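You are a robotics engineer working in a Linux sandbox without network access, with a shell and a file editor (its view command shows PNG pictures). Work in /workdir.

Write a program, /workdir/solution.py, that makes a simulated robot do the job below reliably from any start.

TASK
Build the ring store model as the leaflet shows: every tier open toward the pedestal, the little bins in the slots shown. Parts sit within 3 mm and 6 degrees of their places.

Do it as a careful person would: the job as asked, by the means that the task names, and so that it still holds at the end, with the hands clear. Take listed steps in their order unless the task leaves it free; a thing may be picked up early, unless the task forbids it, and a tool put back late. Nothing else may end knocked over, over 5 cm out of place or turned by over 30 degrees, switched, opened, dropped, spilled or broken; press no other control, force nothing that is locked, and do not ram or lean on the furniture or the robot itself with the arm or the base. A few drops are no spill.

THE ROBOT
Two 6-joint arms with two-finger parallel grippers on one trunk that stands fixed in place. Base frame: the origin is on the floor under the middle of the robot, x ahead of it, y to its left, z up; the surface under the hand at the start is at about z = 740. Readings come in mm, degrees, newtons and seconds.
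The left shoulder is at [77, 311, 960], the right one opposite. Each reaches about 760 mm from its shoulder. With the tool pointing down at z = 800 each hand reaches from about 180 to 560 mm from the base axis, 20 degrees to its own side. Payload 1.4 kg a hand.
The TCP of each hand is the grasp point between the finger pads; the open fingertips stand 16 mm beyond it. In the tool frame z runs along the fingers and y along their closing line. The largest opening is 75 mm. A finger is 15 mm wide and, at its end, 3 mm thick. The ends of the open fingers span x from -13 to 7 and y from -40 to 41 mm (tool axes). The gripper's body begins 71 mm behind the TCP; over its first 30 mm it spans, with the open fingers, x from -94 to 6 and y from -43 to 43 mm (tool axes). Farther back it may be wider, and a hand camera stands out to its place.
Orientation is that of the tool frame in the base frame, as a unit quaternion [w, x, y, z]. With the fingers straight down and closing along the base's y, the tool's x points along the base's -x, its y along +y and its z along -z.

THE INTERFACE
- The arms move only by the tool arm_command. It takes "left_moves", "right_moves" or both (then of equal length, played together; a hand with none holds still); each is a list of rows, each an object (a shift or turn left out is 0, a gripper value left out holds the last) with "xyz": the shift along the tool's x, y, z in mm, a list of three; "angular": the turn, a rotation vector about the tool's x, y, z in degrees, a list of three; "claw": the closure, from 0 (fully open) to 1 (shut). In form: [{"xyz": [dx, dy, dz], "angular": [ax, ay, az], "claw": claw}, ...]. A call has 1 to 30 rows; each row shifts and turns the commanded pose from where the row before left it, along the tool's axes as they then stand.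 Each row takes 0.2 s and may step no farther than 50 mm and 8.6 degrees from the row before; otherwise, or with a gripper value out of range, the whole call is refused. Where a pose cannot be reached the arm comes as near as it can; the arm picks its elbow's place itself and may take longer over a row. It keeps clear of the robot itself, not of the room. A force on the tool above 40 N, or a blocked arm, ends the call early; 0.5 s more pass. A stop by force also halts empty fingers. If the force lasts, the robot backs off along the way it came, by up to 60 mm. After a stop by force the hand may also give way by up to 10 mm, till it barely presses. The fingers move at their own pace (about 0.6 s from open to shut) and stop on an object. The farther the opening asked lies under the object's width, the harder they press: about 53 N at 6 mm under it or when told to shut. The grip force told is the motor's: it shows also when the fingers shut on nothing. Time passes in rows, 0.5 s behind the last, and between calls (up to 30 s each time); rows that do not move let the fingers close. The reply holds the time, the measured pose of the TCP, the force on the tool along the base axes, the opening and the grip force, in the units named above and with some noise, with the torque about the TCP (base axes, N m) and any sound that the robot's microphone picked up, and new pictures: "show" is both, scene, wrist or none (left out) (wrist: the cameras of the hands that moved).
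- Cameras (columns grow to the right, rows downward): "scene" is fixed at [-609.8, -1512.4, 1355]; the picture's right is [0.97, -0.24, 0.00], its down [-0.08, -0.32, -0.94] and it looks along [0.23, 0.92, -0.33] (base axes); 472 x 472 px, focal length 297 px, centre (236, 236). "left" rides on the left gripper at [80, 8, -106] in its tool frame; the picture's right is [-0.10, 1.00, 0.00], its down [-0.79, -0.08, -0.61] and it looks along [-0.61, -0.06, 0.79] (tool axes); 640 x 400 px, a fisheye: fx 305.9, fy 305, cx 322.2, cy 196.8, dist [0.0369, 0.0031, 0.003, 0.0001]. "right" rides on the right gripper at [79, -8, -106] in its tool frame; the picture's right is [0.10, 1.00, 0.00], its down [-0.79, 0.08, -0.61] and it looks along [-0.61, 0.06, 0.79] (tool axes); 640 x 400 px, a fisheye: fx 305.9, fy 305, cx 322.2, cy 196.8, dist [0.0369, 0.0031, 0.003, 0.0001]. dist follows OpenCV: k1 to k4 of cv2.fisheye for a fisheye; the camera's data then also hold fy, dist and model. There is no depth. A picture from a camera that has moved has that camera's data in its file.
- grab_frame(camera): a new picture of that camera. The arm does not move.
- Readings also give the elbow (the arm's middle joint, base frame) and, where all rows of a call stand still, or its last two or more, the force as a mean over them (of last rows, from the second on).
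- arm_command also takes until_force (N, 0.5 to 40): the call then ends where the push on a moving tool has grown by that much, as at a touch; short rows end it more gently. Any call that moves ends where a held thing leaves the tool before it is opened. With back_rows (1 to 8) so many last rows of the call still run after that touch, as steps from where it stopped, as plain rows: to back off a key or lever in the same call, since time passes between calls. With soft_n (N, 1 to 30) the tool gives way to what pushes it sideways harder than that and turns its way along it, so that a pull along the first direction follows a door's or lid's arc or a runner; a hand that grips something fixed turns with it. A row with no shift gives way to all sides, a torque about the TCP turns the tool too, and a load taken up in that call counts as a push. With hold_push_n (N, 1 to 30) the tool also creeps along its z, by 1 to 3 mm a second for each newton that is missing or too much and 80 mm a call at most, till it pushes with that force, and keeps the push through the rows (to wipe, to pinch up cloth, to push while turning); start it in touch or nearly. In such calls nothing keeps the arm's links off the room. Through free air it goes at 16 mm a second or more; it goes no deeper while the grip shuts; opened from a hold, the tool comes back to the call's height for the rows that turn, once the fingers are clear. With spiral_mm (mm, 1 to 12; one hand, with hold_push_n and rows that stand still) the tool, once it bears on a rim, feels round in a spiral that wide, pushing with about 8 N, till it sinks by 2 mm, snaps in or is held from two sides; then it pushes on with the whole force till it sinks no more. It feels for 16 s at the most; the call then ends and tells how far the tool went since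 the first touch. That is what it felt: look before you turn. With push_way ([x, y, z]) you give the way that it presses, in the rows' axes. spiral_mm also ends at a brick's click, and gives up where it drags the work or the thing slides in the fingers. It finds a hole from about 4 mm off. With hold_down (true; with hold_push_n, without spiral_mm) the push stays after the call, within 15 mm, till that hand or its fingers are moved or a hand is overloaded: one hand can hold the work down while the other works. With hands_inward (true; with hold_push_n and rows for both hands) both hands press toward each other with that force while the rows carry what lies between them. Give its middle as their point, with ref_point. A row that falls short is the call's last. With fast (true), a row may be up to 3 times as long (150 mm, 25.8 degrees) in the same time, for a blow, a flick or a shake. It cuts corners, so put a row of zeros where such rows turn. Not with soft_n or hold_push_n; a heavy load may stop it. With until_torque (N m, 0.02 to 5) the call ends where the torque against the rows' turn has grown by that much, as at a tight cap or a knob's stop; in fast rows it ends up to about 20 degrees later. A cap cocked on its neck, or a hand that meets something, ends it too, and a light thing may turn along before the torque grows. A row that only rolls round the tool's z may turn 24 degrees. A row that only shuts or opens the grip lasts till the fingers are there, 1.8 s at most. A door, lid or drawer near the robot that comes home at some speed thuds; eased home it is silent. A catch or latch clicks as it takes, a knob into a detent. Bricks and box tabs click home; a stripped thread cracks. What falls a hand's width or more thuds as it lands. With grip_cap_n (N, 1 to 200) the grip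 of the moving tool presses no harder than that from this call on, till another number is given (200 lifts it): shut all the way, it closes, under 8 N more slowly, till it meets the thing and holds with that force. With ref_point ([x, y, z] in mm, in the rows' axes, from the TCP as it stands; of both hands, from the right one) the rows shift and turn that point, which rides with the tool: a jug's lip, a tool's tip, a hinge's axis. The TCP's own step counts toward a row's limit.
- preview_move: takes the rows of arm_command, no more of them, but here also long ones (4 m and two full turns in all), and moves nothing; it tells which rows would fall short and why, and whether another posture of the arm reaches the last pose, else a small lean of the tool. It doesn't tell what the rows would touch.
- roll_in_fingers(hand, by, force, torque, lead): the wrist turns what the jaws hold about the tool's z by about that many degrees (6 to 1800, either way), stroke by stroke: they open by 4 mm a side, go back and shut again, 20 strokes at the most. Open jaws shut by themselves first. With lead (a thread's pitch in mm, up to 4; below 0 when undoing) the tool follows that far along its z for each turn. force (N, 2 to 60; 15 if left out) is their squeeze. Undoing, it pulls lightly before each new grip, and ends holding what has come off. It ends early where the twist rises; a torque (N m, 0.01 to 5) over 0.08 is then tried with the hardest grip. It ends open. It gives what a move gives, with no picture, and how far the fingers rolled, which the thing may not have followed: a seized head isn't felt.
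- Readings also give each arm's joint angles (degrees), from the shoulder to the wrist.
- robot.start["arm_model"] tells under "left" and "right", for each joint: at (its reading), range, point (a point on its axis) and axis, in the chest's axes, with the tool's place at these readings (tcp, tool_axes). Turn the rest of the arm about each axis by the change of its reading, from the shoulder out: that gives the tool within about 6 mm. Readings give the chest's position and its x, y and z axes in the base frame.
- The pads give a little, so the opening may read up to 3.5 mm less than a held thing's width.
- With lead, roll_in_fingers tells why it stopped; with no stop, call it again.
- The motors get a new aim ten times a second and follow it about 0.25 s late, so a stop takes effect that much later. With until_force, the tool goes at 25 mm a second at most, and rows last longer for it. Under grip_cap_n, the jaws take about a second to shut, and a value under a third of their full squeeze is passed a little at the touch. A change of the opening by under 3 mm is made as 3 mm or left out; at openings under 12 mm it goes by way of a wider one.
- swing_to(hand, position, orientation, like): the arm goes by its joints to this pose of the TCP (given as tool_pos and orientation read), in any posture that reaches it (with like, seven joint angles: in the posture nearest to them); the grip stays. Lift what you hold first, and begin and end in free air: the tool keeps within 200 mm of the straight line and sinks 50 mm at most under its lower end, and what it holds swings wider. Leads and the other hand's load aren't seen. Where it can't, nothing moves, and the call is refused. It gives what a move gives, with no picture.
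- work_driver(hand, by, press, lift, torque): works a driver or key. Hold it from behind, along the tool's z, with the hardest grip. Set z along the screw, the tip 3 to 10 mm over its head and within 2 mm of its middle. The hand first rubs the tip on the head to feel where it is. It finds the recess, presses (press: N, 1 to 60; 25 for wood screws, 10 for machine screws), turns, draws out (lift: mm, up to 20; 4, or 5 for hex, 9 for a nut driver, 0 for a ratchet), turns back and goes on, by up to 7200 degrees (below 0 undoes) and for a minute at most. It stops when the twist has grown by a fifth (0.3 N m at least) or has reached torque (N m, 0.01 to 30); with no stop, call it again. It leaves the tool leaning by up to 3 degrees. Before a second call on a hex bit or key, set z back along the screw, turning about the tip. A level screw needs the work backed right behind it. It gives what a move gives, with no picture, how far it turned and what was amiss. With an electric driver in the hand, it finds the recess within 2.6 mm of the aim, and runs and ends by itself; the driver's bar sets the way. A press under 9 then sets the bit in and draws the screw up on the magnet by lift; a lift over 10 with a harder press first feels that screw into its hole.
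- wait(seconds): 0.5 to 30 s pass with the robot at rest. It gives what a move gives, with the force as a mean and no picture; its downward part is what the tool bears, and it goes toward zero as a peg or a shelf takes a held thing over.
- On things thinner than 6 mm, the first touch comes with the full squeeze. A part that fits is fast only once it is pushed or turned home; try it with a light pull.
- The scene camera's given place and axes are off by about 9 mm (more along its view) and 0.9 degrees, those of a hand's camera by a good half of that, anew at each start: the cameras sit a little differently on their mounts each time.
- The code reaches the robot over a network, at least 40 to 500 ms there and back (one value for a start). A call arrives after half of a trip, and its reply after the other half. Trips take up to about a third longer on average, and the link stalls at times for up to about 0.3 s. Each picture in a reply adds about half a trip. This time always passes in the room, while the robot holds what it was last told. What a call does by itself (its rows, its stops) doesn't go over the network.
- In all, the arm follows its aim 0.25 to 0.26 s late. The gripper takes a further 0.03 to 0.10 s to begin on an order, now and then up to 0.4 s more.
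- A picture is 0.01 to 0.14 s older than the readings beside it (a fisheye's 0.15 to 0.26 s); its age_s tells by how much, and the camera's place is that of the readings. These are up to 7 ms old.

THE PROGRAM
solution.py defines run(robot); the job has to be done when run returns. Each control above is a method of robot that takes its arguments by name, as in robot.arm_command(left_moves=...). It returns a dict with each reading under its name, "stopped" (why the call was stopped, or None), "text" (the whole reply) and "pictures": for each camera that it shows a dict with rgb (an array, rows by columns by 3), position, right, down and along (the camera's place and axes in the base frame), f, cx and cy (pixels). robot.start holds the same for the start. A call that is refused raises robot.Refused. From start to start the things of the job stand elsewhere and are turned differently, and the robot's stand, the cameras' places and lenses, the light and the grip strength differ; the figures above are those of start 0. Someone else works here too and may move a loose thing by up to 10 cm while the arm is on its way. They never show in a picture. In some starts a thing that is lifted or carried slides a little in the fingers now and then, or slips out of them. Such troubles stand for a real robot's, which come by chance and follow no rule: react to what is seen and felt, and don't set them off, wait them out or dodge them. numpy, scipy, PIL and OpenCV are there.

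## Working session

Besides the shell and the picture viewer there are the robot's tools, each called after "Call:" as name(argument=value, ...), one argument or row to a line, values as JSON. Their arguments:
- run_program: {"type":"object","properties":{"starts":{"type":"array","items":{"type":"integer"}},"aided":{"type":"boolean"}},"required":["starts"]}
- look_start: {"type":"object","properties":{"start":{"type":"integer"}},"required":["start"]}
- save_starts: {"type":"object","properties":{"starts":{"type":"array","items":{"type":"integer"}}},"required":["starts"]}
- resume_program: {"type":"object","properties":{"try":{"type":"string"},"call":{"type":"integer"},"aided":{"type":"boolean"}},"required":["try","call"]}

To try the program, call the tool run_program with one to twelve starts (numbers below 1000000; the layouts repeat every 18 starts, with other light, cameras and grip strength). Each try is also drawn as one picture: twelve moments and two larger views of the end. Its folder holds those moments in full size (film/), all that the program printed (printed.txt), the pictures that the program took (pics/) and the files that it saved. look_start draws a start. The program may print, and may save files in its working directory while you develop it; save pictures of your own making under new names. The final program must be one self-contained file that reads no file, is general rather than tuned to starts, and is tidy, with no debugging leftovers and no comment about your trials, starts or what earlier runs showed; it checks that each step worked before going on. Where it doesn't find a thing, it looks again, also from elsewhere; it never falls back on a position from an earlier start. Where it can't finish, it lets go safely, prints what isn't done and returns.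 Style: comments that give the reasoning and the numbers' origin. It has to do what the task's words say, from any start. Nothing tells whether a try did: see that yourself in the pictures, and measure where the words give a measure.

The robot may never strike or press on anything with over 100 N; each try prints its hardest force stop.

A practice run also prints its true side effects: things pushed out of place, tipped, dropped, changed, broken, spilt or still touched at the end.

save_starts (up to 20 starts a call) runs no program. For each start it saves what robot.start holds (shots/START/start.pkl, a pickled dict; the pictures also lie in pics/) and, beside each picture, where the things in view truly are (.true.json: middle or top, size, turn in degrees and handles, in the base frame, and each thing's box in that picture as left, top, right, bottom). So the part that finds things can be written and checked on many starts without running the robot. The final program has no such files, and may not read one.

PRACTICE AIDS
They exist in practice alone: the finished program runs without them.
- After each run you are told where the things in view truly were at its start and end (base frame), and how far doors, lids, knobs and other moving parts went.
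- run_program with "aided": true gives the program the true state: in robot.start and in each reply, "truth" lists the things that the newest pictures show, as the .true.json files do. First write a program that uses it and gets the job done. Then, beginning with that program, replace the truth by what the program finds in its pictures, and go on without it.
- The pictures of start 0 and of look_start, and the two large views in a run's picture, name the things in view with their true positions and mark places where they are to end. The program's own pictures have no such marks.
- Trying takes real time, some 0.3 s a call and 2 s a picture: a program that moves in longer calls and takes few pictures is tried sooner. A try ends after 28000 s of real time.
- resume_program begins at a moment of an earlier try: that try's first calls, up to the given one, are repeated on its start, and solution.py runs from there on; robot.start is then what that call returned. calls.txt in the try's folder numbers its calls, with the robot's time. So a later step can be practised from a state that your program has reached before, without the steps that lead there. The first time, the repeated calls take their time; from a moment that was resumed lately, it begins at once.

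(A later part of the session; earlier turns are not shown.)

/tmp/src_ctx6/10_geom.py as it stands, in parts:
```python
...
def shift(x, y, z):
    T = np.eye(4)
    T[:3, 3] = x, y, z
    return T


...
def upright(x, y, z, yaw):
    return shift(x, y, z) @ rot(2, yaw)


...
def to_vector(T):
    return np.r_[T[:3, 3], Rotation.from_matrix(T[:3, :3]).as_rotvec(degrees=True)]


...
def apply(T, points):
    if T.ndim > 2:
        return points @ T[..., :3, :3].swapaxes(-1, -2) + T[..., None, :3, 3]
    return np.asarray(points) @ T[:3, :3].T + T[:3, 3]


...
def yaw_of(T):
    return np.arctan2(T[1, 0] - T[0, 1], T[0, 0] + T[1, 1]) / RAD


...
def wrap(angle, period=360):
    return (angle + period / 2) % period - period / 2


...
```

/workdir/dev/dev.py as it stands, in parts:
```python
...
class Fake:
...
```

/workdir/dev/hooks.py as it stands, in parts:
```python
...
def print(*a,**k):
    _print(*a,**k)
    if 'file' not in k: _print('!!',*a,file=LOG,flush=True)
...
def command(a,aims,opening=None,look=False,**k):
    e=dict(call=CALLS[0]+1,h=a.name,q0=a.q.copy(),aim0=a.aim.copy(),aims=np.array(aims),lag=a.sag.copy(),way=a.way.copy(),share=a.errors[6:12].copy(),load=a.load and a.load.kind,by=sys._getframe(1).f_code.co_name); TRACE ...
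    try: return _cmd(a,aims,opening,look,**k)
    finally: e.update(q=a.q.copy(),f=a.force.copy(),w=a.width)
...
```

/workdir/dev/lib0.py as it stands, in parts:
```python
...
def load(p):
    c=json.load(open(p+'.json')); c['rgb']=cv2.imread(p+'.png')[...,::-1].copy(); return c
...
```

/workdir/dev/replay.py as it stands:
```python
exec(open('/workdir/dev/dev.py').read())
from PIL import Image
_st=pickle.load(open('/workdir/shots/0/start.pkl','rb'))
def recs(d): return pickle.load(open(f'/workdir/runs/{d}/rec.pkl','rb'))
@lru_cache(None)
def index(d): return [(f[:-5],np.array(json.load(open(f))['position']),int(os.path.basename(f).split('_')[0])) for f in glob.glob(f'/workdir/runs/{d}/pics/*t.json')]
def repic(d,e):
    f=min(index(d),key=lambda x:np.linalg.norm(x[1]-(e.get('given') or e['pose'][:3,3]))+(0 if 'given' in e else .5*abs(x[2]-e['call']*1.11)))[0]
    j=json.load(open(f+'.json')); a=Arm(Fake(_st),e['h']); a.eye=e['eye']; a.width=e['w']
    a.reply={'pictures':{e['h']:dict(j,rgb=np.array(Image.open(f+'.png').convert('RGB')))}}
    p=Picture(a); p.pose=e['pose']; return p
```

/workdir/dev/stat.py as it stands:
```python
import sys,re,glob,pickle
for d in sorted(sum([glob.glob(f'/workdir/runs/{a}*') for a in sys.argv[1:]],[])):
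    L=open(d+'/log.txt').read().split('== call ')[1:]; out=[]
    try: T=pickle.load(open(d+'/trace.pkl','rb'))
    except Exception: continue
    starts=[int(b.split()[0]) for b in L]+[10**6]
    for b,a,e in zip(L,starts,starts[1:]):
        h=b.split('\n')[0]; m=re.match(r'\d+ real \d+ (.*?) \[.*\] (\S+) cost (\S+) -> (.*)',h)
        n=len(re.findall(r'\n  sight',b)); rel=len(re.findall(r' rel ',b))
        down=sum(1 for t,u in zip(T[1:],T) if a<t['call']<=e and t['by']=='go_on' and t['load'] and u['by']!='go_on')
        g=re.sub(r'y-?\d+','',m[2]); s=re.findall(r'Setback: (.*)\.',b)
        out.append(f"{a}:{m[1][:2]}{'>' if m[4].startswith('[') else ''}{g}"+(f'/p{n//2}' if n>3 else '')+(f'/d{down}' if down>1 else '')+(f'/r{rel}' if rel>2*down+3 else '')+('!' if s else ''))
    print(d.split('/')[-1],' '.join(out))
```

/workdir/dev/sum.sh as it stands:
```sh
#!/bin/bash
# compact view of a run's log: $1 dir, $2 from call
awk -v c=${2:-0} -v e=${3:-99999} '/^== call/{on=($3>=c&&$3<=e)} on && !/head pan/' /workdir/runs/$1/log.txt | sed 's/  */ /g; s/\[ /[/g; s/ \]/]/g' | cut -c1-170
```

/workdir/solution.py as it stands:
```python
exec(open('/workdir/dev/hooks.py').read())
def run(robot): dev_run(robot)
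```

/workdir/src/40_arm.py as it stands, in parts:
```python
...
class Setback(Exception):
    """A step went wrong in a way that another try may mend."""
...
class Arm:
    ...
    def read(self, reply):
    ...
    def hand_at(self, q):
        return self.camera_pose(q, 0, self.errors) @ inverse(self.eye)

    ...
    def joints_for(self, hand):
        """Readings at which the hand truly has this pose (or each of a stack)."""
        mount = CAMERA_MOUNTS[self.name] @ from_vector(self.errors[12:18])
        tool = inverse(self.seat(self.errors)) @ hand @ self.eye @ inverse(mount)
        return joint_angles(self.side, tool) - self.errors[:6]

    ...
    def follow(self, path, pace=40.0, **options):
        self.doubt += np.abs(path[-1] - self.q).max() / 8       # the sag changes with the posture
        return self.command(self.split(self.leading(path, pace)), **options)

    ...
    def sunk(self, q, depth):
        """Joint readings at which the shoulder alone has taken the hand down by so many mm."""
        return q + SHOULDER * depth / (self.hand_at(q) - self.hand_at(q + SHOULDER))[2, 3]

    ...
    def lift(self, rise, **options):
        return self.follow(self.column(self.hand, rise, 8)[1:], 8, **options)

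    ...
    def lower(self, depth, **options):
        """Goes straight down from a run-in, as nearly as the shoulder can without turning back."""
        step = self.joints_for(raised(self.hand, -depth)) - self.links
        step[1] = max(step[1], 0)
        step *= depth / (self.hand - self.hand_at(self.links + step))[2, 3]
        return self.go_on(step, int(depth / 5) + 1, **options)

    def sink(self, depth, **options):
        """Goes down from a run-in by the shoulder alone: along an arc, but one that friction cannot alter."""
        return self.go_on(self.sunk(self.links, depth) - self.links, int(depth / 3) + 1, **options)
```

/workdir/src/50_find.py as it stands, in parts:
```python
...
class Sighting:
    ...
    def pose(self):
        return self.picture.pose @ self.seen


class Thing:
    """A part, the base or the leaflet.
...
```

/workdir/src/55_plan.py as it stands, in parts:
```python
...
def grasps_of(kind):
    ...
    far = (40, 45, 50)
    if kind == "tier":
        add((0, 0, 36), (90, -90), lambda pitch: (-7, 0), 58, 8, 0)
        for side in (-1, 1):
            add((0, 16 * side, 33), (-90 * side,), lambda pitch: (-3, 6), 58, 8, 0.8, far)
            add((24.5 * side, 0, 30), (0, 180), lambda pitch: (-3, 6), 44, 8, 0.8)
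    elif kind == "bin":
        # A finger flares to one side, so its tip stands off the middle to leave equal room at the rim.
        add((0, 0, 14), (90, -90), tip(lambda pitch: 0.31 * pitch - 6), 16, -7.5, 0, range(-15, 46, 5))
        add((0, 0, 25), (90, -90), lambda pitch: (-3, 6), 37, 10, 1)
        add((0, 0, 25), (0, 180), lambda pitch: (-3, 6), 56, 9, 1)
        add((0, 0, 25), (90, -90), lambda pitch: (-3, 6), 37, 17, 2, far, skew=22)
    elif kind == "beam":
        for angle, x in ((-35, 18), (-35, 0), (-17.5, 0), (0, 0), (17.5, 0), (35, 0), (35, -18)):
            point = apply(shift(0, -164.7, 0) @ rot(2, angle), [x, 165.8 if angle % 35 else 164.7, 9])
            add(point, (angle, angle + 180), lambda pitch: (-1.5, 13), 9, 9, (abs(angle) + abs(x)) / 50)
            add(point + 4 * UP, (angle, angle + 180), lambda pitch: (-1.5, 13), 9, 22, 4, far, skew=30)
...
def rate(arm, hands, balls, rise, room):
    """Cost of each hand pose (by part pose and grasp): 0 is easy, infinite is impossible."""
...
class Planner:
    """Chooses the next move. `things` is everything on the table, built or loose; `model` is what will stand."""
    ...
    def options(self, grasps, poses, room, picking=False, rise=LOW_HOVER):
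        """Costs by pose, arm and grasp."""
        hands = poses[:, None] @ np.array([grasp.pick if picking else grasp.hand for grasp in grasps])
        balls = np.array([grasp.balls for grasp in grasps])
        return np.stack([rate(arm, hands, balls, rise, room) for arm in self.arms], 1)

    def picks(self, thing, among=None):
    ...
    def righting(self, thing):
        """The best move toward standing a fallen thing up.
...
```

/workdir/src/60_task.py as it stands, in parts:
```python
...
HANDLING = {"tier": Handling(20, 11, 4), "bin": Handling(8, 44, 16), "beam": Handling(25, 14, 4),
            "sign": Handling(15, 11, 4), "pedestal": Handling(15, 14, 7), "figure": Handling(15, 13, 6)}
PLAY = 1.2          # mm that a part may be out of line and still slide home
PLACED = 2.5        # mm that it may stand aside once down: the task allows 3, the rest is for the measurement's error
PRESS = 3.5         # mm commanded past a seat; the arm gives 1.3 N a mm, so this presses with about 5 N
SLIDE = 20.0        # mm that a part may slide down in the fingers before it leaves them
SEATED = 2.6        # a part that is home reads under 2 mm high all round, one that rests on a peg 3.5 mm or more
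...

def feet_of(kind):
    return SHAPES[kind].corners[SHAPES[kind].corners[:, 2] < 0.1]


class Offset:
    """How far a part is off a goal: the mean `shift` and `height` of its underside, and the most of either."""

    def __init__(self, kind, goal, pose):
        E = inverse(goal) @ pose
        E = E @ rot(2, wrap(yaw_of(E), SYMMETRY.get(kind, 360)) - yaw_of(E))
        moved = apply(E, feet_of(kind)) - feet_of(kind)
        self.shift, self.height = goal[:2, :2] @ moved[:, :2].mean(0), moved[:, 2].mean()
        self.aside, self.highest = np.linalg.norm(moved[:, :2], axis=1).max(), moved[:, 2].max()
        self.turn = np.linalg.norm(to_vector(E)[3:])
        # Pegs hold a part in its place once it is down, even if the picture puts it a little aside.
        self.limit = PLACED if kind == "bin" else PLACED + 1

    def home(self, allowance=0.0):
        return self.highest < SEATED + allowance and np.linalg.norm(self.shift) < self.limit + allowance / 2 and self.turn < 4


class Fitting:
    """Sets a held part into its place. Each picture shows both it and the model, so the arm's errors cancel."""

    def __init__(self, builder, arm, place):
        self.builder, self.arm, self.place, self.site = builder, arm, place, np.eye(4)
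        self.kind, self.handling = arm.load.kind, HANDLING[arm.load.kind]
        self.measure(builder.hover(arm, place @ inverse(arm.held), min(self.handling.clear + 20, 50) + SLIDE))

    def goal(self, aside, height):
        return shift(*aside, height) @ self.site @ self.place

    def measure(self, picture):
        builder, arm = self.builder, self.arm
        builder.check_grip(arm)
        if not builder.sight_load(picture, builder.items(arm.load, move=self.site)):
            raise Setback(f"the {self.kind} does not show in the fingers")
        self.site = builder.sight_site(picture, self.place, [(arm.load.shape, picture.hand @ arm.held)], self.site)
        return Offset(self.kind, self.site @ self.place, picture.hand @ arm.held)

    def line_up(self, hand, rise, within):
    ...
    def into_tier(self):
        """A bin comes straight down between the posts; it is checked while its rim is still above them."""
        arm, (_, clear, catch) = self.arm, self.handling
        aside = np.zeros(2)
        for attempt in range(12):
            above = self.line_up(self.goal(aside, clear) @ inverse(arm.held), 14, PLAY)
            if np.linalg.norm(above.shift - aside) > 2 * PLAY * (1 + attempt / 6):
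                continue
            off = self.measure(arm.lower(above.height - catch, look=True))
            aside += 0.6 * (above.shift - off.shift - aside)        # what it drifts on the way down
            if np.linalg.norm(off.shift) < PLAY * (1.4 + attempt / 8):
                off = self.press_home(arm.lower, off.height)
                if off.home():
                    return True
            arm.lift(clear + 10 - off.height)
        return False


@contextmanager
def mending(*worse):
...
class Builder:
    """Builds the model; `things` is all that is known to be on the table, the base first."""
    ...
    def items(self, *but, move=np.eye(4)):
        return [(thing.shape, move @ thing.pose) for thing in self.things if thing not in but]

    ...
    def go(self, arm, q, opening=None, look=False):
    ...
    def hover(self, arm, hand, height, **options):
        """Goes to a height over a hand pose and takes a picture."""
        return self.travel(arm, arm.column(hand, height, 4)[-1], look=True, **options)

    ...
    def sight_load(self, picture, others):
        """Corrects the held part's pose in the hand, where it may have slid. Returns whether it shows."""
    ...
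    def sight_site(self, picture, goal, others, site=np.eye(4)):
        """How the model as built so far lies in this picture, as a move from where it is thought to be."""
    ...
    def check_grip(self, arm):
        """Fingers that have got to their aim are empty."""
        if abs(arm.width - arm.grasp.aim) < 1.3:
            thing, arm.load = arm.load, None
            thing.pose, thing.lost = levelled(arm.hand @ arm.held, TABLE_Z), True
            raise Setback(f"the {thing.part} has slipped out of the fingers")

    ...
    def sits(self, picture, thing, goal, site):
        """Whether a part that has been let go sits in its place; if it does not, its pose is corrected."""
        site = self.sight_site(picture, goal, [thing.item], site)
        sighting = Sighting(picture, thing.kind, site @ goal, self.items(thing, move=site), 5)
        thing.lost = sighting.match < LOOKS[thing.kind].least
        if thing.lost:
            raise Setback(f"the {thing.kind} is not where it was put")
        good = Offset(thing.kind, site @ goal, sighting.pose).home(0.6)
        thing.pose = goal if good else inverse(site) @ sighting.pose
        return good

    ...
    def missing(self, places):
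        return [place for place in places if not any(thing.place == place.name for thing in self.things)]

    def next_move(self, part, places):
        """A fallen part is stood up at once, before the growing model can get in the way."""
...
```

Call:
run_program(
  starts=[14,15,16,25],
)

```text
start 14: the program did not end by itself; ended at 1160 s after 369 calls; force stops 0; side effects: none; picture: runs/032_start14/film.png
truly, at the start (base frame, mm): model base middle [423.0, 3.0, 751.0], turned -97.0 degrees; rack tier middle [230.0, 236.0, 762.0], turned -10.0 degrees; rack tier middle [241.0, 322.0, 762.0], turned -76.0 degrees; rack tier middle [415.0, 515.0, 762.0], turned -87.0 degrees; model bin middle [415.0, -216.0, 755.0], turned -77.0 degrees; model bin middle [233.0, -213.0, 755.0], turned -87.0 degrees; rack tier middle [225.0, 451.0, 762.0], turned -1.0 degrees; rack tier middle [355.0, 232.0, 762.0], turned -92.0 degrees; rack tier middle [309.0, 479.0, 762.0], turned -9.0 degrees; model bin middle [422.0, -330.0, 755.0], turned -67.0 degrees; model bin middle [340.0, -336.0, 755.0], turned 169.0 degrees; rack tier middle [235.0, 50.0, 762.0], turned -126.0 degrees; rack tier middle [450.0, 227.0, 762.0], turned -110.0 degrees; rack tier middle [462.0, 339.0, 762.0], turned -70.0 degrees; model bin middle [551.0, -217.0, 755.0], turned -98.0 degrees; model bin middle [339.0, -234.0, 755.0], turned 141.0 degrees
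truly, at the end (base frame, mm): model base middle [423.0, 3.0, 751.0], turned -97.0 degrees; rack tier middle [456.0, -82.0, 854.0], turned -132.0 degrees; rack tier middle [475.0, 78.0, 854.0], turned -61.0 degrees; rack tier middle [492.0, -5.0, 776.0], turned -96.0 degrees; model bin middle [489.0, -5.0, 811.0], turned -96.0 degrees; model bin middle [474.0, 75.0, 850.0], turned -61.0 degrees; rack tier middle [492.0, -5.0, 854.0], turned -96.0 degrees; rack tier middle [476.0, 78.0, 776.0], turned -61.0 degrees; rack tier middle [492.0, -5.0, 815.0], turned -96.0 degrees; model bin middle [455.0, -79.0, 811.0], turned -132.0 degrees; model bin middle [453.0, -78.0, 850.0], turned -133.0 degrees; rack tier middle [457.0, -82.0, 815.0], turned -132.0 degrees; rack tier middle [457.0, -82.0, 776.0], turned -132.0 degrees; rack tier middle [475.0, 78.0, 815.0], turned -61.0 degrees; model bin middle [473.0, 77.0, 772.0], turned -60.0 degrees; model bin middle [454.0, -80.0, 772.0], turned 47.0 degrees
Setback: a bin is not where it was.

start 15: the program ran to its end; ended at 1526 s after 498 calls; force stops 0; side effects: none; picture: runs/032_start15/film.png
truly, at the start (base frame, mm): model base middle [445.0, 40.0, 751.0], turned -90.0 degrees; rack tier middle [295.0, 260.0, 762.0], turned -82.0 degrees; rack tier middle [268.0, 343.0, 762.0], turned -92.0 degrees; rack tier middle [329.0, 428.0, 762.0], turned 2.0 degrees; model bin middle [277.0, 11.0, 755.0], turned -48.0 degrees; model bin middle [391.0, -408.0, 755.0], turned -133.0 degrees; rack tier middle [417.0, 259.0, 762.0], turned 95.0 degrees; rack tier middle [312.0, 548.0, 762.0], turned 98.0 degrees; rack tier middle [369.0, 346.0, 762.0], turned 12.0 degrees; model bin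 middle [269.0, -104.0, 755.0], turned -57.0 degrees; model bin middle [425.0, -509.0, 755.0], turned -65.0 degrees; rack tier middle [422.0, 479.0, 762.0], turned -31.0 degrees; rack tier middle [473.0, 343.0, 762.0], turned -87.0 degrees; rack tier middle [604.0, 529.0, 762.0], turned -141.0 degrees; model bin middle [396.0, -286.0, 755.0], turned -76.0 degrees; model bin middle [507.0, -205.0, 755.0], turned 10.0 degrees
truly, at the end (base frame, mm): model base middle [445.0, 40.0, 751.0], turned -90.0 degrees; rack tier middle [514.0, 40.0, 815.0], turned -90.0 degrees; rack tier middle [489.0, -42.0, 854.0], turned -125.0 degrees; rack tier middle [488.0, -41.0, 776.0], turned -125.0 degrees; model bin middle [485.0, 118.0, 772.0], turned 126.0 degrees; model bin middle [484.0, -40.0, 850.0], turned 54.0 degrees; rack tier middle [488.0, -41.0, 815.0], turned -125.0 degrees; rack tier middle [489.0, 120.0, 854.0], turned -55.0 degrees; rack tier middle [489.0, 120.0, 815.0], turned -55.0 degrees; model bin middle [511.0, 39.0, 811.0], turned 90.0 degrees; model bin middle [486.0, 119.0, 850.0], turned -55.0 degrees; rack tier middle [489.0, 121.0, 776.0], turned -55.0 degrees; rack tier middle [514.0, 40.0, 776.0], turned -90.0 degrees; rack tier middle [515.0, 39.0, 854.0], turned -90.0 degrees; model bin middle [486.0, -38.0, 772.0], turned -125.0 degrees; model bin middle [486.0, -39.0, 811.0], turned -126.0 degrees
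calls 498 real 744 missing []

start 16: the program ran to its end; ended at 1650 s after 536 calls; force stops 0; side effects: none; picture: runs/032_start16/film.png
truly, at the start (base frame, mm): model base middle [437.0, -95.0, 751.0], turned -89.0 degrees; rack tier middle [250.0, 6.0, 762.0], turned 12.0 degrees; rack tier middle [315.0, 133.0, 762.0], turned -142.0 degrees; rack tier middle [221.0, 257.0, 762.0], turned -122.0 degrees; model bin middle [358.0, -558.0, 755.0], turned 21.0 degrees; model bin middle [355.0, -476.0, 755.0], turned 44.0 degrees; rack tier middle [247.0, -171.0, 762.0], turned 94.0 degrees; rack tier middle [329.0, 328.0, 762.0], turned -93.0 degrees; rack tier middle [451.0, 189.0, 762.0], turned 49.0 degrees; model bin middle [272.0, -310.0, 755.0], turned 54.0 degrees; model bin middle [228.0, -569.0, 755.0], turned 143.0 degrees; rack tier middle [444.0, 104.0, 762.0], turned -92.0 degrees; rack tier middle [219.0, 115.0, 762.0], turned 55.0 degrees; rack tier middle [463.0, 299.0, 762.0], turned -169.0 degrees; model bin middle [480.0, -383.0, 755.0], turned -156.0 degrees; model bin middle [377.0, -381.0, 755.0], turned 123.0 degrees
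truly, at the end (base frame, mm): model base middle [437.0, -95.0, 751.0], turned -89.0 degrees; rack tier middle [482.0, -175.0, 815.0], turned -124.0 degrees; rack tier middle [482.0, -175.0, 776.0], turned -124.0 degrees; rack tier middle [505.0, -94.0, 854.0], turned -89.0 degrees; model bin middle [502.0, -92.0, 811.0], turned 91.0 degrees; model bin middle [475.0, -14.0, 772.0], turned 126.0 degrees; rack tier middle [481.0, -175.0, 854.0], turned -124.0 degrees; rack tier middle [505.0, -94.0, 815.0], turned -89.0 degrees; rack tier middle [478.0, -13.0, 815.0], turned -54.0 degrees; model bin middle [502.0, -93.0, 850.0], turned 90.0 degrees; model bin middle [479.0, -172.0, 850.0], turned -125.0 degrees; rack tier middle [478.0, -13.0, 776.0], turned -54.0 degrees; rack tier middle [478.0, -13.0, 854.0], turned -54.0 degrees; rack tier middle [506.0, -94.0, 776.0], turned -89.0 degrees; model bin middle [479.0, -173.0, 772.0], turned -125.0 degrees; model bin middle [478.0, -173.0, 811.0], turned 55.0 degrees
Setback: a tier is not where it was.
Setback: the right arm fell short: stopped in row 8 (right hand): the held thing left the tool; the commanded pose is now the measured one.
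Setback: the figure has slipped out of the fingers.
calls 536 real 791 missing []

start 25: the program ran to its end; ended at 1568 s after 519 calls; force stops 0; side effects: none; picture: runs/032_start25/film.png
truly, at the start (base frame, mm): model base middle [395.0, -10.0, 751.0], turned -90.0 degrees; rack tier middle [224.0, 210.0, 762.0], turned -11.0 degrees; rack tier middle [326.0, 386.0, 762.0], turned -170.0 degrees; rack tier middle [225.0, 357.0, 762.0], turned -85.0 degrees; model bin middle [572.0, -305.0, 755.0], turned 162.0 degrees; model bin middle [294.0, -347.0, 755.0], turned 143.0 degrees; rack tier middle [324.0, 205.0, 762.0], turned -18.0 degrees; rack tier middle [229.0, 52.0, 762.0], turned -12.0 degrees; rack tier middle [314.0, 531.0, 762.0], turned -139.0 degrees; model bin middle [231.0, -49.0, 755.0], turned -64.0 degrees; model bin middle [377.0, -531.0, 755.0], turned -140.0 degrees; rack tier middle [438.0, 278.0, 762.0], turned 0.0 degrees; rack tier middle [511.0, 469.0, 762.0], turned -70.0 degrees; rack tier middle [419.0, 407.0, 762.0], turned 142.0 degrees; model bin middle [298.0, -425.0, 755.0], turned 88.0 degrees; model bin middle [221.0, -218.0, 755.0], turned -77.0 degrees
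truly, at the end (base frame, mm): model base middle [395.0, -10.0, 751.0], turned -90.0 degrees; rack tier middle [438.0, -91.0, 854.0], turned -125.0 degrees; rack tier middle [464.0, -10.0, 815.0], turned -90.0 degrees; rack tier middle [463.0, -10.0, 854.0], turned -90.0 degrees; model bin middle [436.0, 69.0, 772.0], turned 125.0 degrees; rack tier middle [438.0, 71.0, 776.0], turned -55.0 degrees; rack tier middle [438.0, -91.0, 815.0], turned -125.0 degrees; rack tier middle [438.0, -91.0, 776.0], turned -125.0 degrees; model bin middle [436.0, 69.0, 850.0], turned 125.0 degrees; model bin middle [435.0, -88.0, 772.0], turned -126.0 degrees; rack tier middle [438.0, 71.0, 815.0], turned -55.0 degrees; rack tier middle [464.0, -10.0, 776.0], turned -90.0 degrees; rack tier middle [438.0, 71.0, 854.0], turned -55.0 degrees; model bin middle [436.0, -89.0, 850.0], turned 55.0 degrees; model bin middle [460.0, -9.0, 850.0], turned 90.0 degrees; model bin middle [435.0, -89.0, 811.0], turned 54.0 degrees
Setback: the right arm fell short: stopped in row 12 (right hand): the held thing left the tool; the commanded pose is now the measured one.
Setback: the pedestal has slipped out of the fingers.
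calls 519 real 831 missing []
```

```bash
cd /workdir; python dev/stat.py 032; tail -5 runs/032_start14/printed.txt; tail -5 runs/032_start14/calls.txt | cut -c1-200; tail -22 runs/032_start14/log.txt | sed 's/  */ /g' | cut -c1-200; ls -la runs/032_start14
```

```text
032_start15 24:fi>Lw18p50 38:tiLw58p10 56:tiLw58p25 79:tiLw58p25 98:biRw16p15/d2/r9 122:biLw16p15/d2 146:tiLw58p10 161:tiLw44p25 184:ti>Lw58p10 199:tiLw58p30 220:biRw16p20/d2 245:biLw16p25/d2 268:tiLw44p10 285:tiRw44p45 304:ti>Lw44p30 318:tiLw58p30 343:biRw16p40/d2 370:biRw16p-10 388:biRw16p40 404:beLw9p20/d3/r12 449:siRw60p20 468:peRw31p10 483:fiRw18p10
032_start16 24:tiLw58p25 39:tiRw58p0! 53:tiRw58p-10 69:tiLw58p40 87:biRw16p10 109:biRw16p15/d4/r16 144:tiLw58p-10 159:tiRw58p35 178:ti>Lw58p10 191:tiRw58p20 211:biRw16p10 226:biRw16p15/d2 245:tiRw58p45 263:tiRw44p10 279:ti>Lw58p-20 291:tiRw58p20 311:biRw16p15 327:bi>Rw16p-10 338:biRw16p15 354:bi>Rw16p-15 367:biRw16p20/d2 387:be>Lw9p0/p3 411:beRw9p20 436:siRw60p20 456:peRw31p0 473:fi>Rw18p35 486:fiRw18p10! 503:fi>Rw18p35 516:fiRw18p0
032_start25 24:fi>Rw18p20 35:tiLw58p10 50:tiLw58p20 68:tiLw58p25 84:biRw16p10/d3 107:biRw16p20/d2 132:tiLw58p10 148:tiLw58p20 168:tiRw58p0 184:biRw16p10/d2 204:biRw16p30/d3 230:tiLw58p-10 249:ti>Lw58p-20 261:tiLw58p25 278:ti>Lw44p-10 289:tiRw58p20 309:biRw16p0 324:biLw16p-15/p2/d9/r34 396:bi>Rw16p-15 410:biRw16p20 427:beLw9p25 446:siRw60p20 466:peRw31p10! 481:peRw31p10 500:fiRw18p20/p2
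Setback: a bin is not where it was.
365 1151.8 s arm_command
366 1153.5 s arm_command
367 1154.8 s arm_command
368 1156.3 s arm_command
369 1159.5 s arm_command
 333 rel [ 1. -1.4 46. -0.4 -0.4 -0.1] site [1.2 0. 1.3] 0.59 load 0.75 [0.2 0.2 0. ] f [-0. 0. 2.]
 334 rel [ 0.8 -0.4 16.4 -0.1 -0.2 0.1] site [1.1 0.4 1.5] 0.60 load 0.73 [ 0.3 -0.3 0.1] f [0. 0. 3.]
 335 rel [ 0.3 0. 0.7 -0.3 -0.5 0.2] site [0.9 0.9 1.4] 0.59 load 0.68 [ 0.2 -0.2 -0. ] f [2. 2. 5.]
 grip 1.0 0.0 40.8
 sits True [0.9 1. 0.6] [0.5 0.5 0.9 0.6] site 0.59
== call 338 real 522 bin [ 238. -213. 93.] Rw16y-90p-15 cost 2.5 -> [ 260. -190. 15.] 
 sight 0.86 moved [0.1 2.1 2.9 0.1]
 sight 0.72 moved [ 0.3 0.9 -0.1 0.2]
 grip 28 16.1 0.2
 grip 1.0 0.0 29.3
 sight 0.87 moved [ 5.1 -1.8 2.2 0.7]
== call 351 real 536 bin [ 264. -191. 16.] Lw16y-90p20 cost 0.5 -> bin 3 of the left tower 
 sight 0.85 moved [ 1.1 -3.8 -1. -0.5]
 sight 0.77 moved [1.1 1.1 0. 0.1]
 grip 28 16.4 0.1
 360 rel [ 1.5 -2.8 68.7 -0.2 -1.8 -0.3] site [ 0.5 -2.5 -0.2] 0.61 load 0.72 [-1.5 -0.9 -0.5] f [ 5. -4. 0.]
 363 rel [-1.4 -0.2 43.1 -0.4 -0.7 -0.4] site [ 1.4 -1.5 -0.2] 0.63 load 0.72 [ 0.4 -0.6 -0.4] f [1. 1. 2.]
 364 rel [-0.8 0.3 16.6 -0.4 -1.1 -0.3] site [ 1. -1.6 -0.2] 0.63 load 0.70 [ 0.1 -0.1 0. ] f [0. 1. 2.]
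 365 rel [-1.6 -0.5 2.1 -1. -1.1 -0.1] site [ 1.1 -1.5 -0.3] 0.64 load 0.68 [ 0.1 -0.1 -0.1] f [-0. 1. 5.]
 366 rel [-1.6 -0.6 1.7 -1.3 -1.2 -0. ] site [ 1.3 -1. -0.3] 0.64 load 0.68 [-0.1 0.1 -0.4] f [ 1. -1. 8.]
 grip 1.0 0.0 15.5
 sits True [2.1 0.8 1. ] [-1.7 -0.2 0.8 0.9] site 0.61
total 1268
drwxr-xr-x  6 agent agent    4096 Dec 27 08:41 .
drwxr-xr-x 50 agent agent    4096 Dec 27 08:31 ..
-rw-r--r--  1 agent agent    8763 Jan  1  1970 calls.txt
drwxr-xr-x  2 agent agent    4096 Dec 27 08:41 film
-rw-r--r--  1 agent agent 1224831 Jan  1  1970 film.png
-rw-r--r--  1 agent agent   13427 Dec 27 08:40 log.txt
drwxr-xr-x  2 agent agent    4096 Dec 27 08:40 m
drwxr-xr-x  2 agent agent   12288 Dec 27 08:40 pics
-rw-r--r--  1 agent agent      36 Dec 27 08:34 printed.txt
-rw-r--r--  1 agent agent      74 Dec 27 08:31 solution.py
drwxr-xr-x  2 agent agent    4096 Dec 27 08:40 st
```

```bash
cd /workdir; free -m; cat /sys/fs/cgroup/memory.max 2>/dev/null; dmesg 2>/dev/null | tail -3; cat > dev/off.py <<'EOF'
# offline planning from a saved state
exec(open('/workdir/dev/replay.py').read())
import resource
def builder(d,call):
    S=pickle.load(open(f'/workdir/runs/{d}/st/{call}.pkl','rb')); b=Builder(Fake(_st)); b.steps=[[Place(*p) for p in s] for s in S['steps']]
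    for k,T,p,f in S['things']: t=Thing(k,T); t.place=p; b.things.append(t)
    b.base=b.things[0]; b.planner=Planner(b.arms,b.things,[Thing(p.kind,b.base.pose@p.pose) for s in b.steps for p in s]); b.planner.table=S['table']
    for a,x in zip(b.arms,S['arms']): a.__dict__.update(x); a.q=a.aim.copy()
    return b
def gname(arm,g):
    H=g.hand; return f"{arm.name[0].upper()}w{g.width}y{wrap(yaw_of(H@rot(1,180))):.0f}p{np.arcsin(-H[2,0])/RAD:.0f}{'' if np.allclose(H,g.pick) else 'S'}"
def show(m): return f"{m.thing.kind} {to_vector(m.thing.pose)[[0,1,5]].round()} {gname(m.arm,m.grasp)} cost {m.cost:.1f} -> {m.place or to_vector(m.goal)[[0,1,5]].round()}"
def mem(): return resource.getrusage(resource.RUSAGE_SELF).ru_maxrss//1024
EOF
python - <<'EOF'
exec(open('/workdir/dev/off.py').read())
b=builder('032_start14',351); t=[t for t in b.things if t.kind=='bin' and t.loose][0]; p=b.missing(b.steps[5])[0]; t.place=p.name; t.pose=b.base.pose@p.pose
print(mem()); t0=time.time(); m=b.next_move('beam',b.steps[6]); print(show(m),time.time()-t0,mem())
EOF
```

```text
               total        used        free      shared  buff/cache   available
Mem:            3984         308        3634          13         264        3676
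Swap:              0           0           0
102
beam [ 615.  393. -113.] Lw9y145p10 cost 3.8 -> [560. 380. -90.] 3.8344666957855225 1810
```

```bash
cd /workdir; python - <<'EOF'
def sub(f,a,b):
    s=open(f).read(); assert s.count(a)==1,(f,a,s.count(a)); open(f,'w').write(s.replace(a,b))
P='src/55_plan.py'
sub(P,'''        hands = poses[:, None] @ np.array([grasp.pick if picking else grasp.hand for grasp in grasps])
        balls = np.array([grasp.balls for grasp in grasps])
        return np.stack([rate(arm, hands, balls, rise, room) for arm in self.arms], 1)
''','''        hands = np.array([grasp.pick if picking else grasp.hand for grasp in grasps])
        balls = np.array([grasp.balls for grasp in grasps])
        blocks = np.array_split(poses, 1 + len(poses) * len(grasps) // (1000 if room else 20000))      # to spare memory
        return np.vstack([np.stack([rate(arm, block[:, None] @ hands, balls, rise, room) for arm in self.arms], 1)
                          for block in blocks])
''')
EOF
python - <<'EOF'
exec(open('/workdir/dev/off.py').read())
b=builder('032_start14',351); t=[t for t in b.things if t.kind=='bin' and t.loose][0]; p=b.missing(b.steps[5])[0]; t.place=p.name; t.pose=b.base.pose@p.pose
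print(mem()); t0=time.time(); m=b.next_move('beam',b.steps[6]); print(show(m),time.time()-t0,mem())
for k in('tier on its left','bin upside down','figure on its back','sign on its back'):
    t=Thing(k,upright(330,350,740,30)); b.things.append(t); t0=time.time(); m=b.planner.righting(t); print(show(m),time.time()-t0,mem()); b.things.pop()
EOF
dev/sum.sh 032_start25 324 324 | cut -c1-140; dev/sum.sh 032_start16 109 109 | cut -c1-140
```

```text
102
beam [ 615.  393. -113.] Lw9y145p10 cost 3.8 -> [560. 380. -90.] 2.731715202331543 204
tier on its left [330. 350.  30.] Lw44y0p20 cost 1.8 -> [330. 360. 103.] 4.191098213195801 204
bin upside down [330. 350.  30.] Lw33y-90p45 cost 4.1 -> [330. 360.   0.] 24.429386138916016 235
figure on its back [330. 350.  30.] Lw18y-90p20 cost 0.3 -> [330. 360.   0.] 7.899559259414673 235
sign on its back [330. 350.  30.] Lw60y-90p45 cost 2.9 -> [330. 360.   0.] 2.254202365875244 235
== call 324 real 491 bin [238. -50. 115.] Lw16y-90p-15 cost 1.1 -> bin 3 of the left tower 
 sight 0.83 moved [0.2 -3.1 1.5 0.3]
 sight 0.68 moved [1.5 2.1 0.4 -0.2]
 grip 28 15.9 0.0
 332 rel [1.2 -2.4 66.6 0.5 0.2 -0.3] site [1.6 0.2 0.8] 0.58 load 0.69 [-0.3 0.1 0.8] f [-0. 0. 3.]
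 335 rel [1.6 -0.1 43.7 0.1 -0.5 0.5] site [0.8 -0.1 0.8] 0.58 load 0.71 [0.3 -0.2 0.2] f [1. -0. 3.]
 336 rel [0.6 -0.4 16.6 0.2 -1.2 0.8] site [0.9 0.2 0.5] 0.60 load 0.66 [0.2 -0.2 0.] f [0. 0. 3.]
 337 rel [0.1 -2.2 3.8 -7.8 -1.2 0.8] site [0.2 0.1 0.4] 0.61 load 0.64 [1.8 -1.4 -8.5] f [-0. 0. 5.]
 341 rel [-0.5 0.8 42.7 -0.6 -0. -0.2] site [1. -0.4 0.5] 0.54 load 0.65 [-0.3 0.6 -0.6] f [0. 1. 2.]
 342 rel [-1.2 0.4 16.5 -0.6 0.1 -0.1] site [0.8 -0.4 0.1] 0.55 load 0.66 [-0.1 0.1 -0.1] f [0. 0. 2.]
 343 rel [-2.2 0.6 6.4 0.4 0.1 -0.2] site [0.7 -1.4 -0.1] 0.53 load 0.62 [0.2 -0.1 0.1] f [-1. -1. 7.]
 346 rel [0.6 0.2 43.1 4.5 0.5 0.1] site [0.7 -0.7 0.5] 0.55 load 0.69 [-1.3 0.3 4.2] f [0. -0. 2.]
 347 rel [0.1 0.2 16.2 4.7 0.1 0.2] site [0.8 -0.9 0.2] 0.54 load 0.71 [0.3 -0.3 0.2] f [-0. 0. 2.]
 348 rel [-0.9 -0.1 5.4 5.3 0. -0.] site [0.3 -1.4 -0.1] 0.52 load 0.60 [-0.1 0.2 -0.3] f [0. -1. 6.]
 349 rel [-0.9 -0.1 5.4 5.6 0.1 -0.1] site [-0.1 -1.5 -0.3] 0.53 load 0.64 [-0.1 0.1 -0.4] f [-1. -1. 7.]
 354 rel [-0.3 0.8 40.9 5. 0.3 -0.] site [0.8 0.1 0.4] 0.58 load 0.71 [-0.2 1.6 4.8] f [0. 0. 2.]
 355 rel [-0.9 0.5 17. 4.9 0.4 -0.1] site [1.2 -0.3 0.3] 0.58 load 0.63 [0. 0. -0.1] f [1. 1. 3.]
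 356 rel [-0.7 -0.5 2.2 3.2 0.2 -0.5] site [0.7 -1.3 0.2] 0.55 load 0.59 [-0.4 0.3 -2.1] f [0. -1. 6.]
 357 rel [-0.6 -0.3 2.5 3.8 0.1 -0.7] site [0.2 -0.8 -0.1] 0.54 load 0.57 [0.2 -0.1 0.2] f [0. -1. 6.]
 360 rel [0.4 -0.9 42.7 1.9 0.5 0.4] site [0.6 0.4 0.6] 0.58 load 0.73 [0.1 0.2 1.9] f [1. -0. 3.]
 361 rel [0.4 -1. 17.5 1.7 0.3 0.3] site [1. -0. 0.2] 0.58 load 0.67 [0.4 -0.6 -0.3] f [1. 0. 1.]
 362 rel [-0.4 -0.6 2.2 2.2 0.8 -0.1] site [0.5 -0.5 0.1] 0.60 load 0.63 [-0.1 0.3 0.4] f [0. -2. 6.]
 363 rel [-0.3 -0.6 2.4 2.9 1. -0.6] site [0.1 -0.1 0.2] 0.58 load 0.60 [-0. 0. -0.3] f [1. -3. 7.]
 366 rel [0.1 -0. 42.4 0.5 0.2 0.2] site [0.7 0.7 0.6] 0.58 load 0.71 [-0. 0.2 -0.] f [0. 1. 2.]
 367 rel [-0.2 -0.3 18.2 0.4 0.2 0.] site [0.9 0.6 0.4] 0.59 load 0.66 [0.1 -0. -0.2] f [0. 1. 3.]
 368 rel [-0.7 0.2 2.6 1.1 -0.1 0.2] site [0.5 -0. 0.2] 0.60 load 0.54 [0.3 -0.5 0.2] f [1. -1. 4.]
 369 rel [-0.4 0.5 2.6 1.7 -0.5 0.] site [-0.1 0.4 -0.] 0.60 load 0.58 [-0.1 0.2 -0.] f [1. -2. 8.]
 372 rel [-0.9 -1.2 44.3 -0.4 0.2 -0.4] site [0.7 0.8 0.5] 0.58 load 0.69 [-0.2 0.5 -0.5] f [0. 2. 2.]
 373 rel [-0.9 -1.4 15.5 -0.6 0.2 -0.6] site [1.3 0.4 0.5] 0.58 load 0.64 [0.1 -0.1 -0.2] f [1. 1. 2.]
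 374 rel [-1.3 -0.9 3. 0.8 0.4 -0.4] site [0.6 0.4 0.3] 0.58 load 0.52 [0.3 -0.4 0.8] f [1. -1. 4.]
 375 rel [-1.3 -0.5 3.2 1.8 0.5 -0.5] site [0.3 0.5 0.1] 0.59 load 0.53 [0.1 -0.2 0.4] f [1. -3. 9.]
 378 rel [-0.5 -0.4 41.7 -0.7 0. 0.1] site [0.8 1.1 0.6] 0.59 load 0.70 [-0.5 0.8 -0.7] f [1. -0. 3.]
 379 rel [-0.8 -0.7 16.9 -0.8 -0.1 -0.] site [0.6 0.7 0.4] 0.58 load 0.67 [0.1 -0.2 -0.2] f [1. 0. 2.]
 380 rel [-0.1 -0.5 2.4 0.5 -0. 0.1] site [0.4 0.7 0.1] 0.59 load 0.58 [-0.2 0.3 0.4] f [1. -1. 6.]
 grip 1.0 0.0 13.2
 sits False [3. 1.7 0.5] [-2.6 -1.2 1.5 -0.4] site 0.59
 sight 0.69 moved [0.8 0.3 1. -0.]
 sight 0.49 moved [0. 0. 0. -0.]
 grip 28 15.9 0.1
 389 rel [-2.4 -1.9 66.6 0.5 -0.1 -0.8] site [2.4 1.3 0.9] 0.56 load 0.69 [-0.5 0.6 0.5] f [0. -1. 2.]
 391 rel [1.5 0.8 42.4 0. -0.6 -0.4] site [0.5 1.2 0.7] 0.59 load 0.69 [0.2 -0.1 0.2] f [-0. 2. 2.]
 392 rel [1.3 0.3 17.8 -0.2 -0.7 -0.4] site [0.5 1.3 0.6] 0.58 load 0.66 [-0. 0.1 -0.2] f [1. 0. 2.]
 393 rel [1.5 1.3 1.5 -0.1 -0.8 -0.4] site [0.1 0.9 0.4] 0.59 load 0.58 [0.1 -0.3 -0.5] f [1. 0. 5.]
 grip 1.0 0.0 33.6
 sits True [1.8 1.2 0.7] [0.8 1.2 1.2 -0.7] site 0.58
== call 109 real 236 bin [353. -473. 44.] Rw16y-90p15 cost 0.3 -> bin 1 of the left tower 
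 sight 0.86 moved [-0.5 1. 1.4 -0.4]
 sight 0.77 moved [-0.3 0.2 -0.2 0.4]
 grip 28 17.5 0.0
 115 rel [6.6 4.2 72.2 -0.5 0.9 0.4] site [0.3 -1.4 0.5] 0.64 load 0.72 [0.6 -0.9 -0.8] f [-1. -0. 2.]
 119 rel [0.9 -1.1 44.1 -0.1 -0.2 -0.3] site [-1.3 -0.4 0.4] 0.63 load 0.71 [-0. 0.2 -0.] f [-0. -0. 2.]
 120 rel [1.1 -1.1 16.9 -0.1 -0.2 -0.5] site [-1.2 0.1 0.4] 0.64 load 0.70 [0.1 -0.1 0.] f [0. -1. 3.]
 121 rel [1.5 -0.5 2.8 -0.3 -0.6 -0.4] site [-0.4 0.2 0.6] 0.64 load 0.69 [-0.1 0.1 -0.4] f [2. 2. 6.]
 122 rel [1.5 -0.6 2.5 -0.9 -0.5 -0.3] site [-0.5 0.1 0.6] 0.64 load 0.70 [-0. -0. -0.6] f [2. 1. 8.]
 126 rel [-0.3 -0.5 43.4 -0.6 -0. -0.1] site [-1. 0. 0.4] 0.63 load 0.72 [0. 0.3 -0.6] f [2. -0. 2.]
 127 rel [-0. -1.2 17. -0.8 0.1 -0.3] site [-1.1 -0.2 0.5] 0.64 load 0.71 [0.1 -0.2 -0.1] f [-0. -1. 2.]
 128 rel [0. -0.9 2.5 -1. 0.1 -0.5] site [-0.7 0.1 0.4] 0.63 load 0.69 [-0.1 0.1 -0.2] f [-1. -2. 5.]
 129 rel [-0.1 -1. 2.3 -1.2 0.3 -0.6] site [-0.6 0.1 0.4] 0.64 load 0.70 [-0. 0. -0.3] f [1. -0. 6.]
 132 rel [-0.5 -0.6 44.4 -0.8 -0.1 -0.2] site [-0.8 -0.1 0.4] 0.63 load 0.74 [0. 0.1 -0.4] f [1. -1. 2.]
 133 rel [0.2 -0.5 15.3 -0.7 -0.3 -0.4] site [-0.2 0.3 0.3] 0.64 load 0.72 [0.1 -0.2 -0.1] f [0. -2. 2.]
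 134 rel [0.3 -0.3 2.7 -0.8 0.1 -0.4] site [0.4 0.1 0.5] 0.64 load 0.72 [0. 0. -0.2] f [3. 2. 6.]
 135 rel [0.3 -0.3 2.6 -1.1 0.1 -0.4] site [0.4 0.3 0.5] 0.64 load 0.71 [0. -0. -0.3] f [2. 1. 6.]
 139 rel [0.4 -0. 42.8 0.6 -0.2 -0.2] site [-0.6 -0. 0.5] 0.64 load 0.79 [-0.6 1.7 0.7] f [-0. -0. 3.]
 140 rel [1. -0.7 16. 0.6 -0.9 -0.2] site [-0.5 0.1 0.4] 0.64 load 0.77 [-0. 0. -0.1] f [0. -2. 2.]
 141 rel [1.1 -0.5 1.4 0.4 -0.8 -0.3] site [-0.3 0.1 0.5] 0.65 load 0.76 [-0.1 0.1 -0.3] f [3. 2. 6.]
 grip 1.0 0.7 0.0
 sits True [1.3 1.5 0.6] [1.1 -0.6 1.3 0.] site 0.64
```

```bash
cd /workdir; python - <<'EOF'
def sub(f,a,b):
    s=open(f).read(); assert s.count(a)==1,(f,a,s.count(a)); open(f,'w').write(s.replace(a,b))
T='src/60_task.py'
s=open(T).read()
i=s.index("def feet_of("); j=s.index("@contextmanager")
s=s[:i]+'''def feet_of(kind):
    return SHAPES[kind].corners[SHAPES[kind].corners[:, 2] < 0.1]


class Offset:
    """How far a part is off a goal: the mean `shift` and `height` of its underside, and the most of either."""

    def __init__(self, kind, goal, pose):
        E = inverse(goal) @ pose
        E = E @ rot(2, wrap(yaw_of(E), SYMMETRY.get(kind, 360)) - yaw_of(E))
        moved = apply(E, feet_of(kind)) - feet_of(kind)
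        self.shift, self.height = goal[:2, :2] @ moved[:, :2].mean(0), moved[:, 2].mean()
        self.aside, self.highest = np.linalg.norm(moved[:, :2], axis=1).max(), moved[:, 2].max()
        self.distance, self.turn = np.linalg.norm(self.shift), np.linalg.norm(to_vector(E)[3:])


class Fitting:
    """Sets a held part into its place. Each picture shows both it and the model, so the arm's errors cancel."""

    def __init__(self, builder, arm, place):
        self.builder, self.arm, self.place, self.site = builder, arm, place, np.eye(4)
        self.kind, self.handling = arm.load.kind, HANDLING[arm.load.kind]
        self.measure(builder.hover(arm, place @ inverse(arm.held), min(self.handling.clear + 20, 50) + SLIDE))

    def goal(self, aside, height):
        return shift(*aside, height) @ self.site @ self.place

    def measure(self, picture):
        builder, arm = self.builder, self.arm
        builder.check_grip(arm)
        if not builder.sight_load(picture, builder.items(arm.load, move=self.site)):
            raise Setback(f"the {self.kind} does not show in the fingers")
        self.site = builder.sight_site(picture, self.place, [(arm.load.shape, picture.hand @ arm.held)], self.site)
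        return Offset(self.kind, self.site @ self.place, picture.hand @ arm.held)

    def line_up(self, hand, rise, within):
        self.arm.line_up(hand, rise, within, apply(self.arm.held, feet_of(self.kind)))
        return self.measure(self.arm.command([self.arm.aim], look=True))

    def onto_pegs(self):
        """Pegs do not guide a part that is out of line, so it only goes down when the picture says that it will fit."""
        arm, (_, clear, catch) = self.arm, self.handling
        misses = waits = 0
        for attempt in range(40):
            # In case the pictures mislead, each miss moves the aim on along a sunflower's spiral.
            aside = 0.5 * np.sqrt(misses) * rot(2, 137.5 * misses)[:2, 0]
            q = arm.sunk(arm.joints_for(self.goal(aside, catch) @ inverse(arm.held)), catch - clear)
            off = self.line_up(arm.hand_at(q), 14 if attempt else 20, 0.8 * PLAY)
            landing = arm.hand_at(arm.sunk(arm.links, off.height - catch)) @ arm.held
            if Offset(self.kind, self.goal(aside, catch), landing).aside > PLAY * (1.1 + waits / 6):
                waits += 1
                continue
            off = self.measure(arm.sink(off.height + PRESS, look=True))
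            if off.highest > SEATED and off.aside < 2 * PLAY:       # in line, but friction has taken up the press
                off = self.measure(arm.sink(min(off.height, 4) + PRESS / 2, look=True))
            if off.highest < SEATED and off.aside < ASTRAY:
                return True
            misses, waits = misses + 1, 0
            arm.follow([arm.sunk(arm.links, off.height - clear - 10)], 4)
        return False

    def into_tier(self):
        """A bin comes straight down between the posts; it is checked while its rim is still above them."""
        arm, (_, clear, catch) = self.arm, self.handling
        aside = np.zeros(2)
        for attempt in range(12):
            above = self.line_up(self.goal(aside, clear) @ inverse(arm.held), 14, PLAY)
            if np.linalg.norm(above.shift - aside) > 2 * PLAY * (1 + attempt / 6):
                continue
            off = self.measure(arm.lower(above.height - catch, look=True))
            aside += 0.6 * (above.shift - off.shift - aside)        # what it drifts on the way down
            if off.distance < PLAY * (1.3 + attempt / 8):
                # A pressed bin jumps aside when let go. With its rim past the posts' tops, 8 mm up, it can drop.
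                off = self.measure(arm.lower(off.height + 0.5, look=True))
                if off.highest < 6 and off.distance < PLACED:
                    return True
            arm.lift(clear + 10 - off.height)
        return False


'''+s[j:]
open(T,'w').write(s)
sub(T,'''PLACED = 2.5        # mm that it may stand aside once down: the task allows 3, the rest is for the measurement's error
''','''PLACED = 2.4        # mm that a bin may stand aside: the task allows 3, the rest is for the measurement's error
ASTRAY = 4.0        # a part that is down and reads less far aside than this is held in its place by its pegs
''')
sub(T,'''        good = Offset(thing.kind, site @ goal, sighting.pose).home(0.6)
''','''        off = Offset(thing.kind, site @ goal, sighting.pose)
        # From up here, heights are less sure than with the part in the fingers.
        good = off.highest < SEATED + 0.6 and off.turn < 4 and off.distance < (PLACED if thing.kind == "bin" else ASTRAY)
''')
sub(T,"aside += 0.6 * (above.shift - off.shift - aside)        # what it drifts on the way down","aside += 0.6 * (above.shift - off.shift - aside)        # the next try allows for its drift on the way down")
sub('src/55_plan.py',"16, -7.5, 0, range(-15, 46, 5))","16, -7.5, 0, range(-15, 46, 5))")
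EOF
cat src/[1-9]*.py > solution.py; python -c "import solution"; wc solution.py; awk 'length>120' solution.py | wc -l
```

```text
  1952  13240 100865 solution.py
11
```

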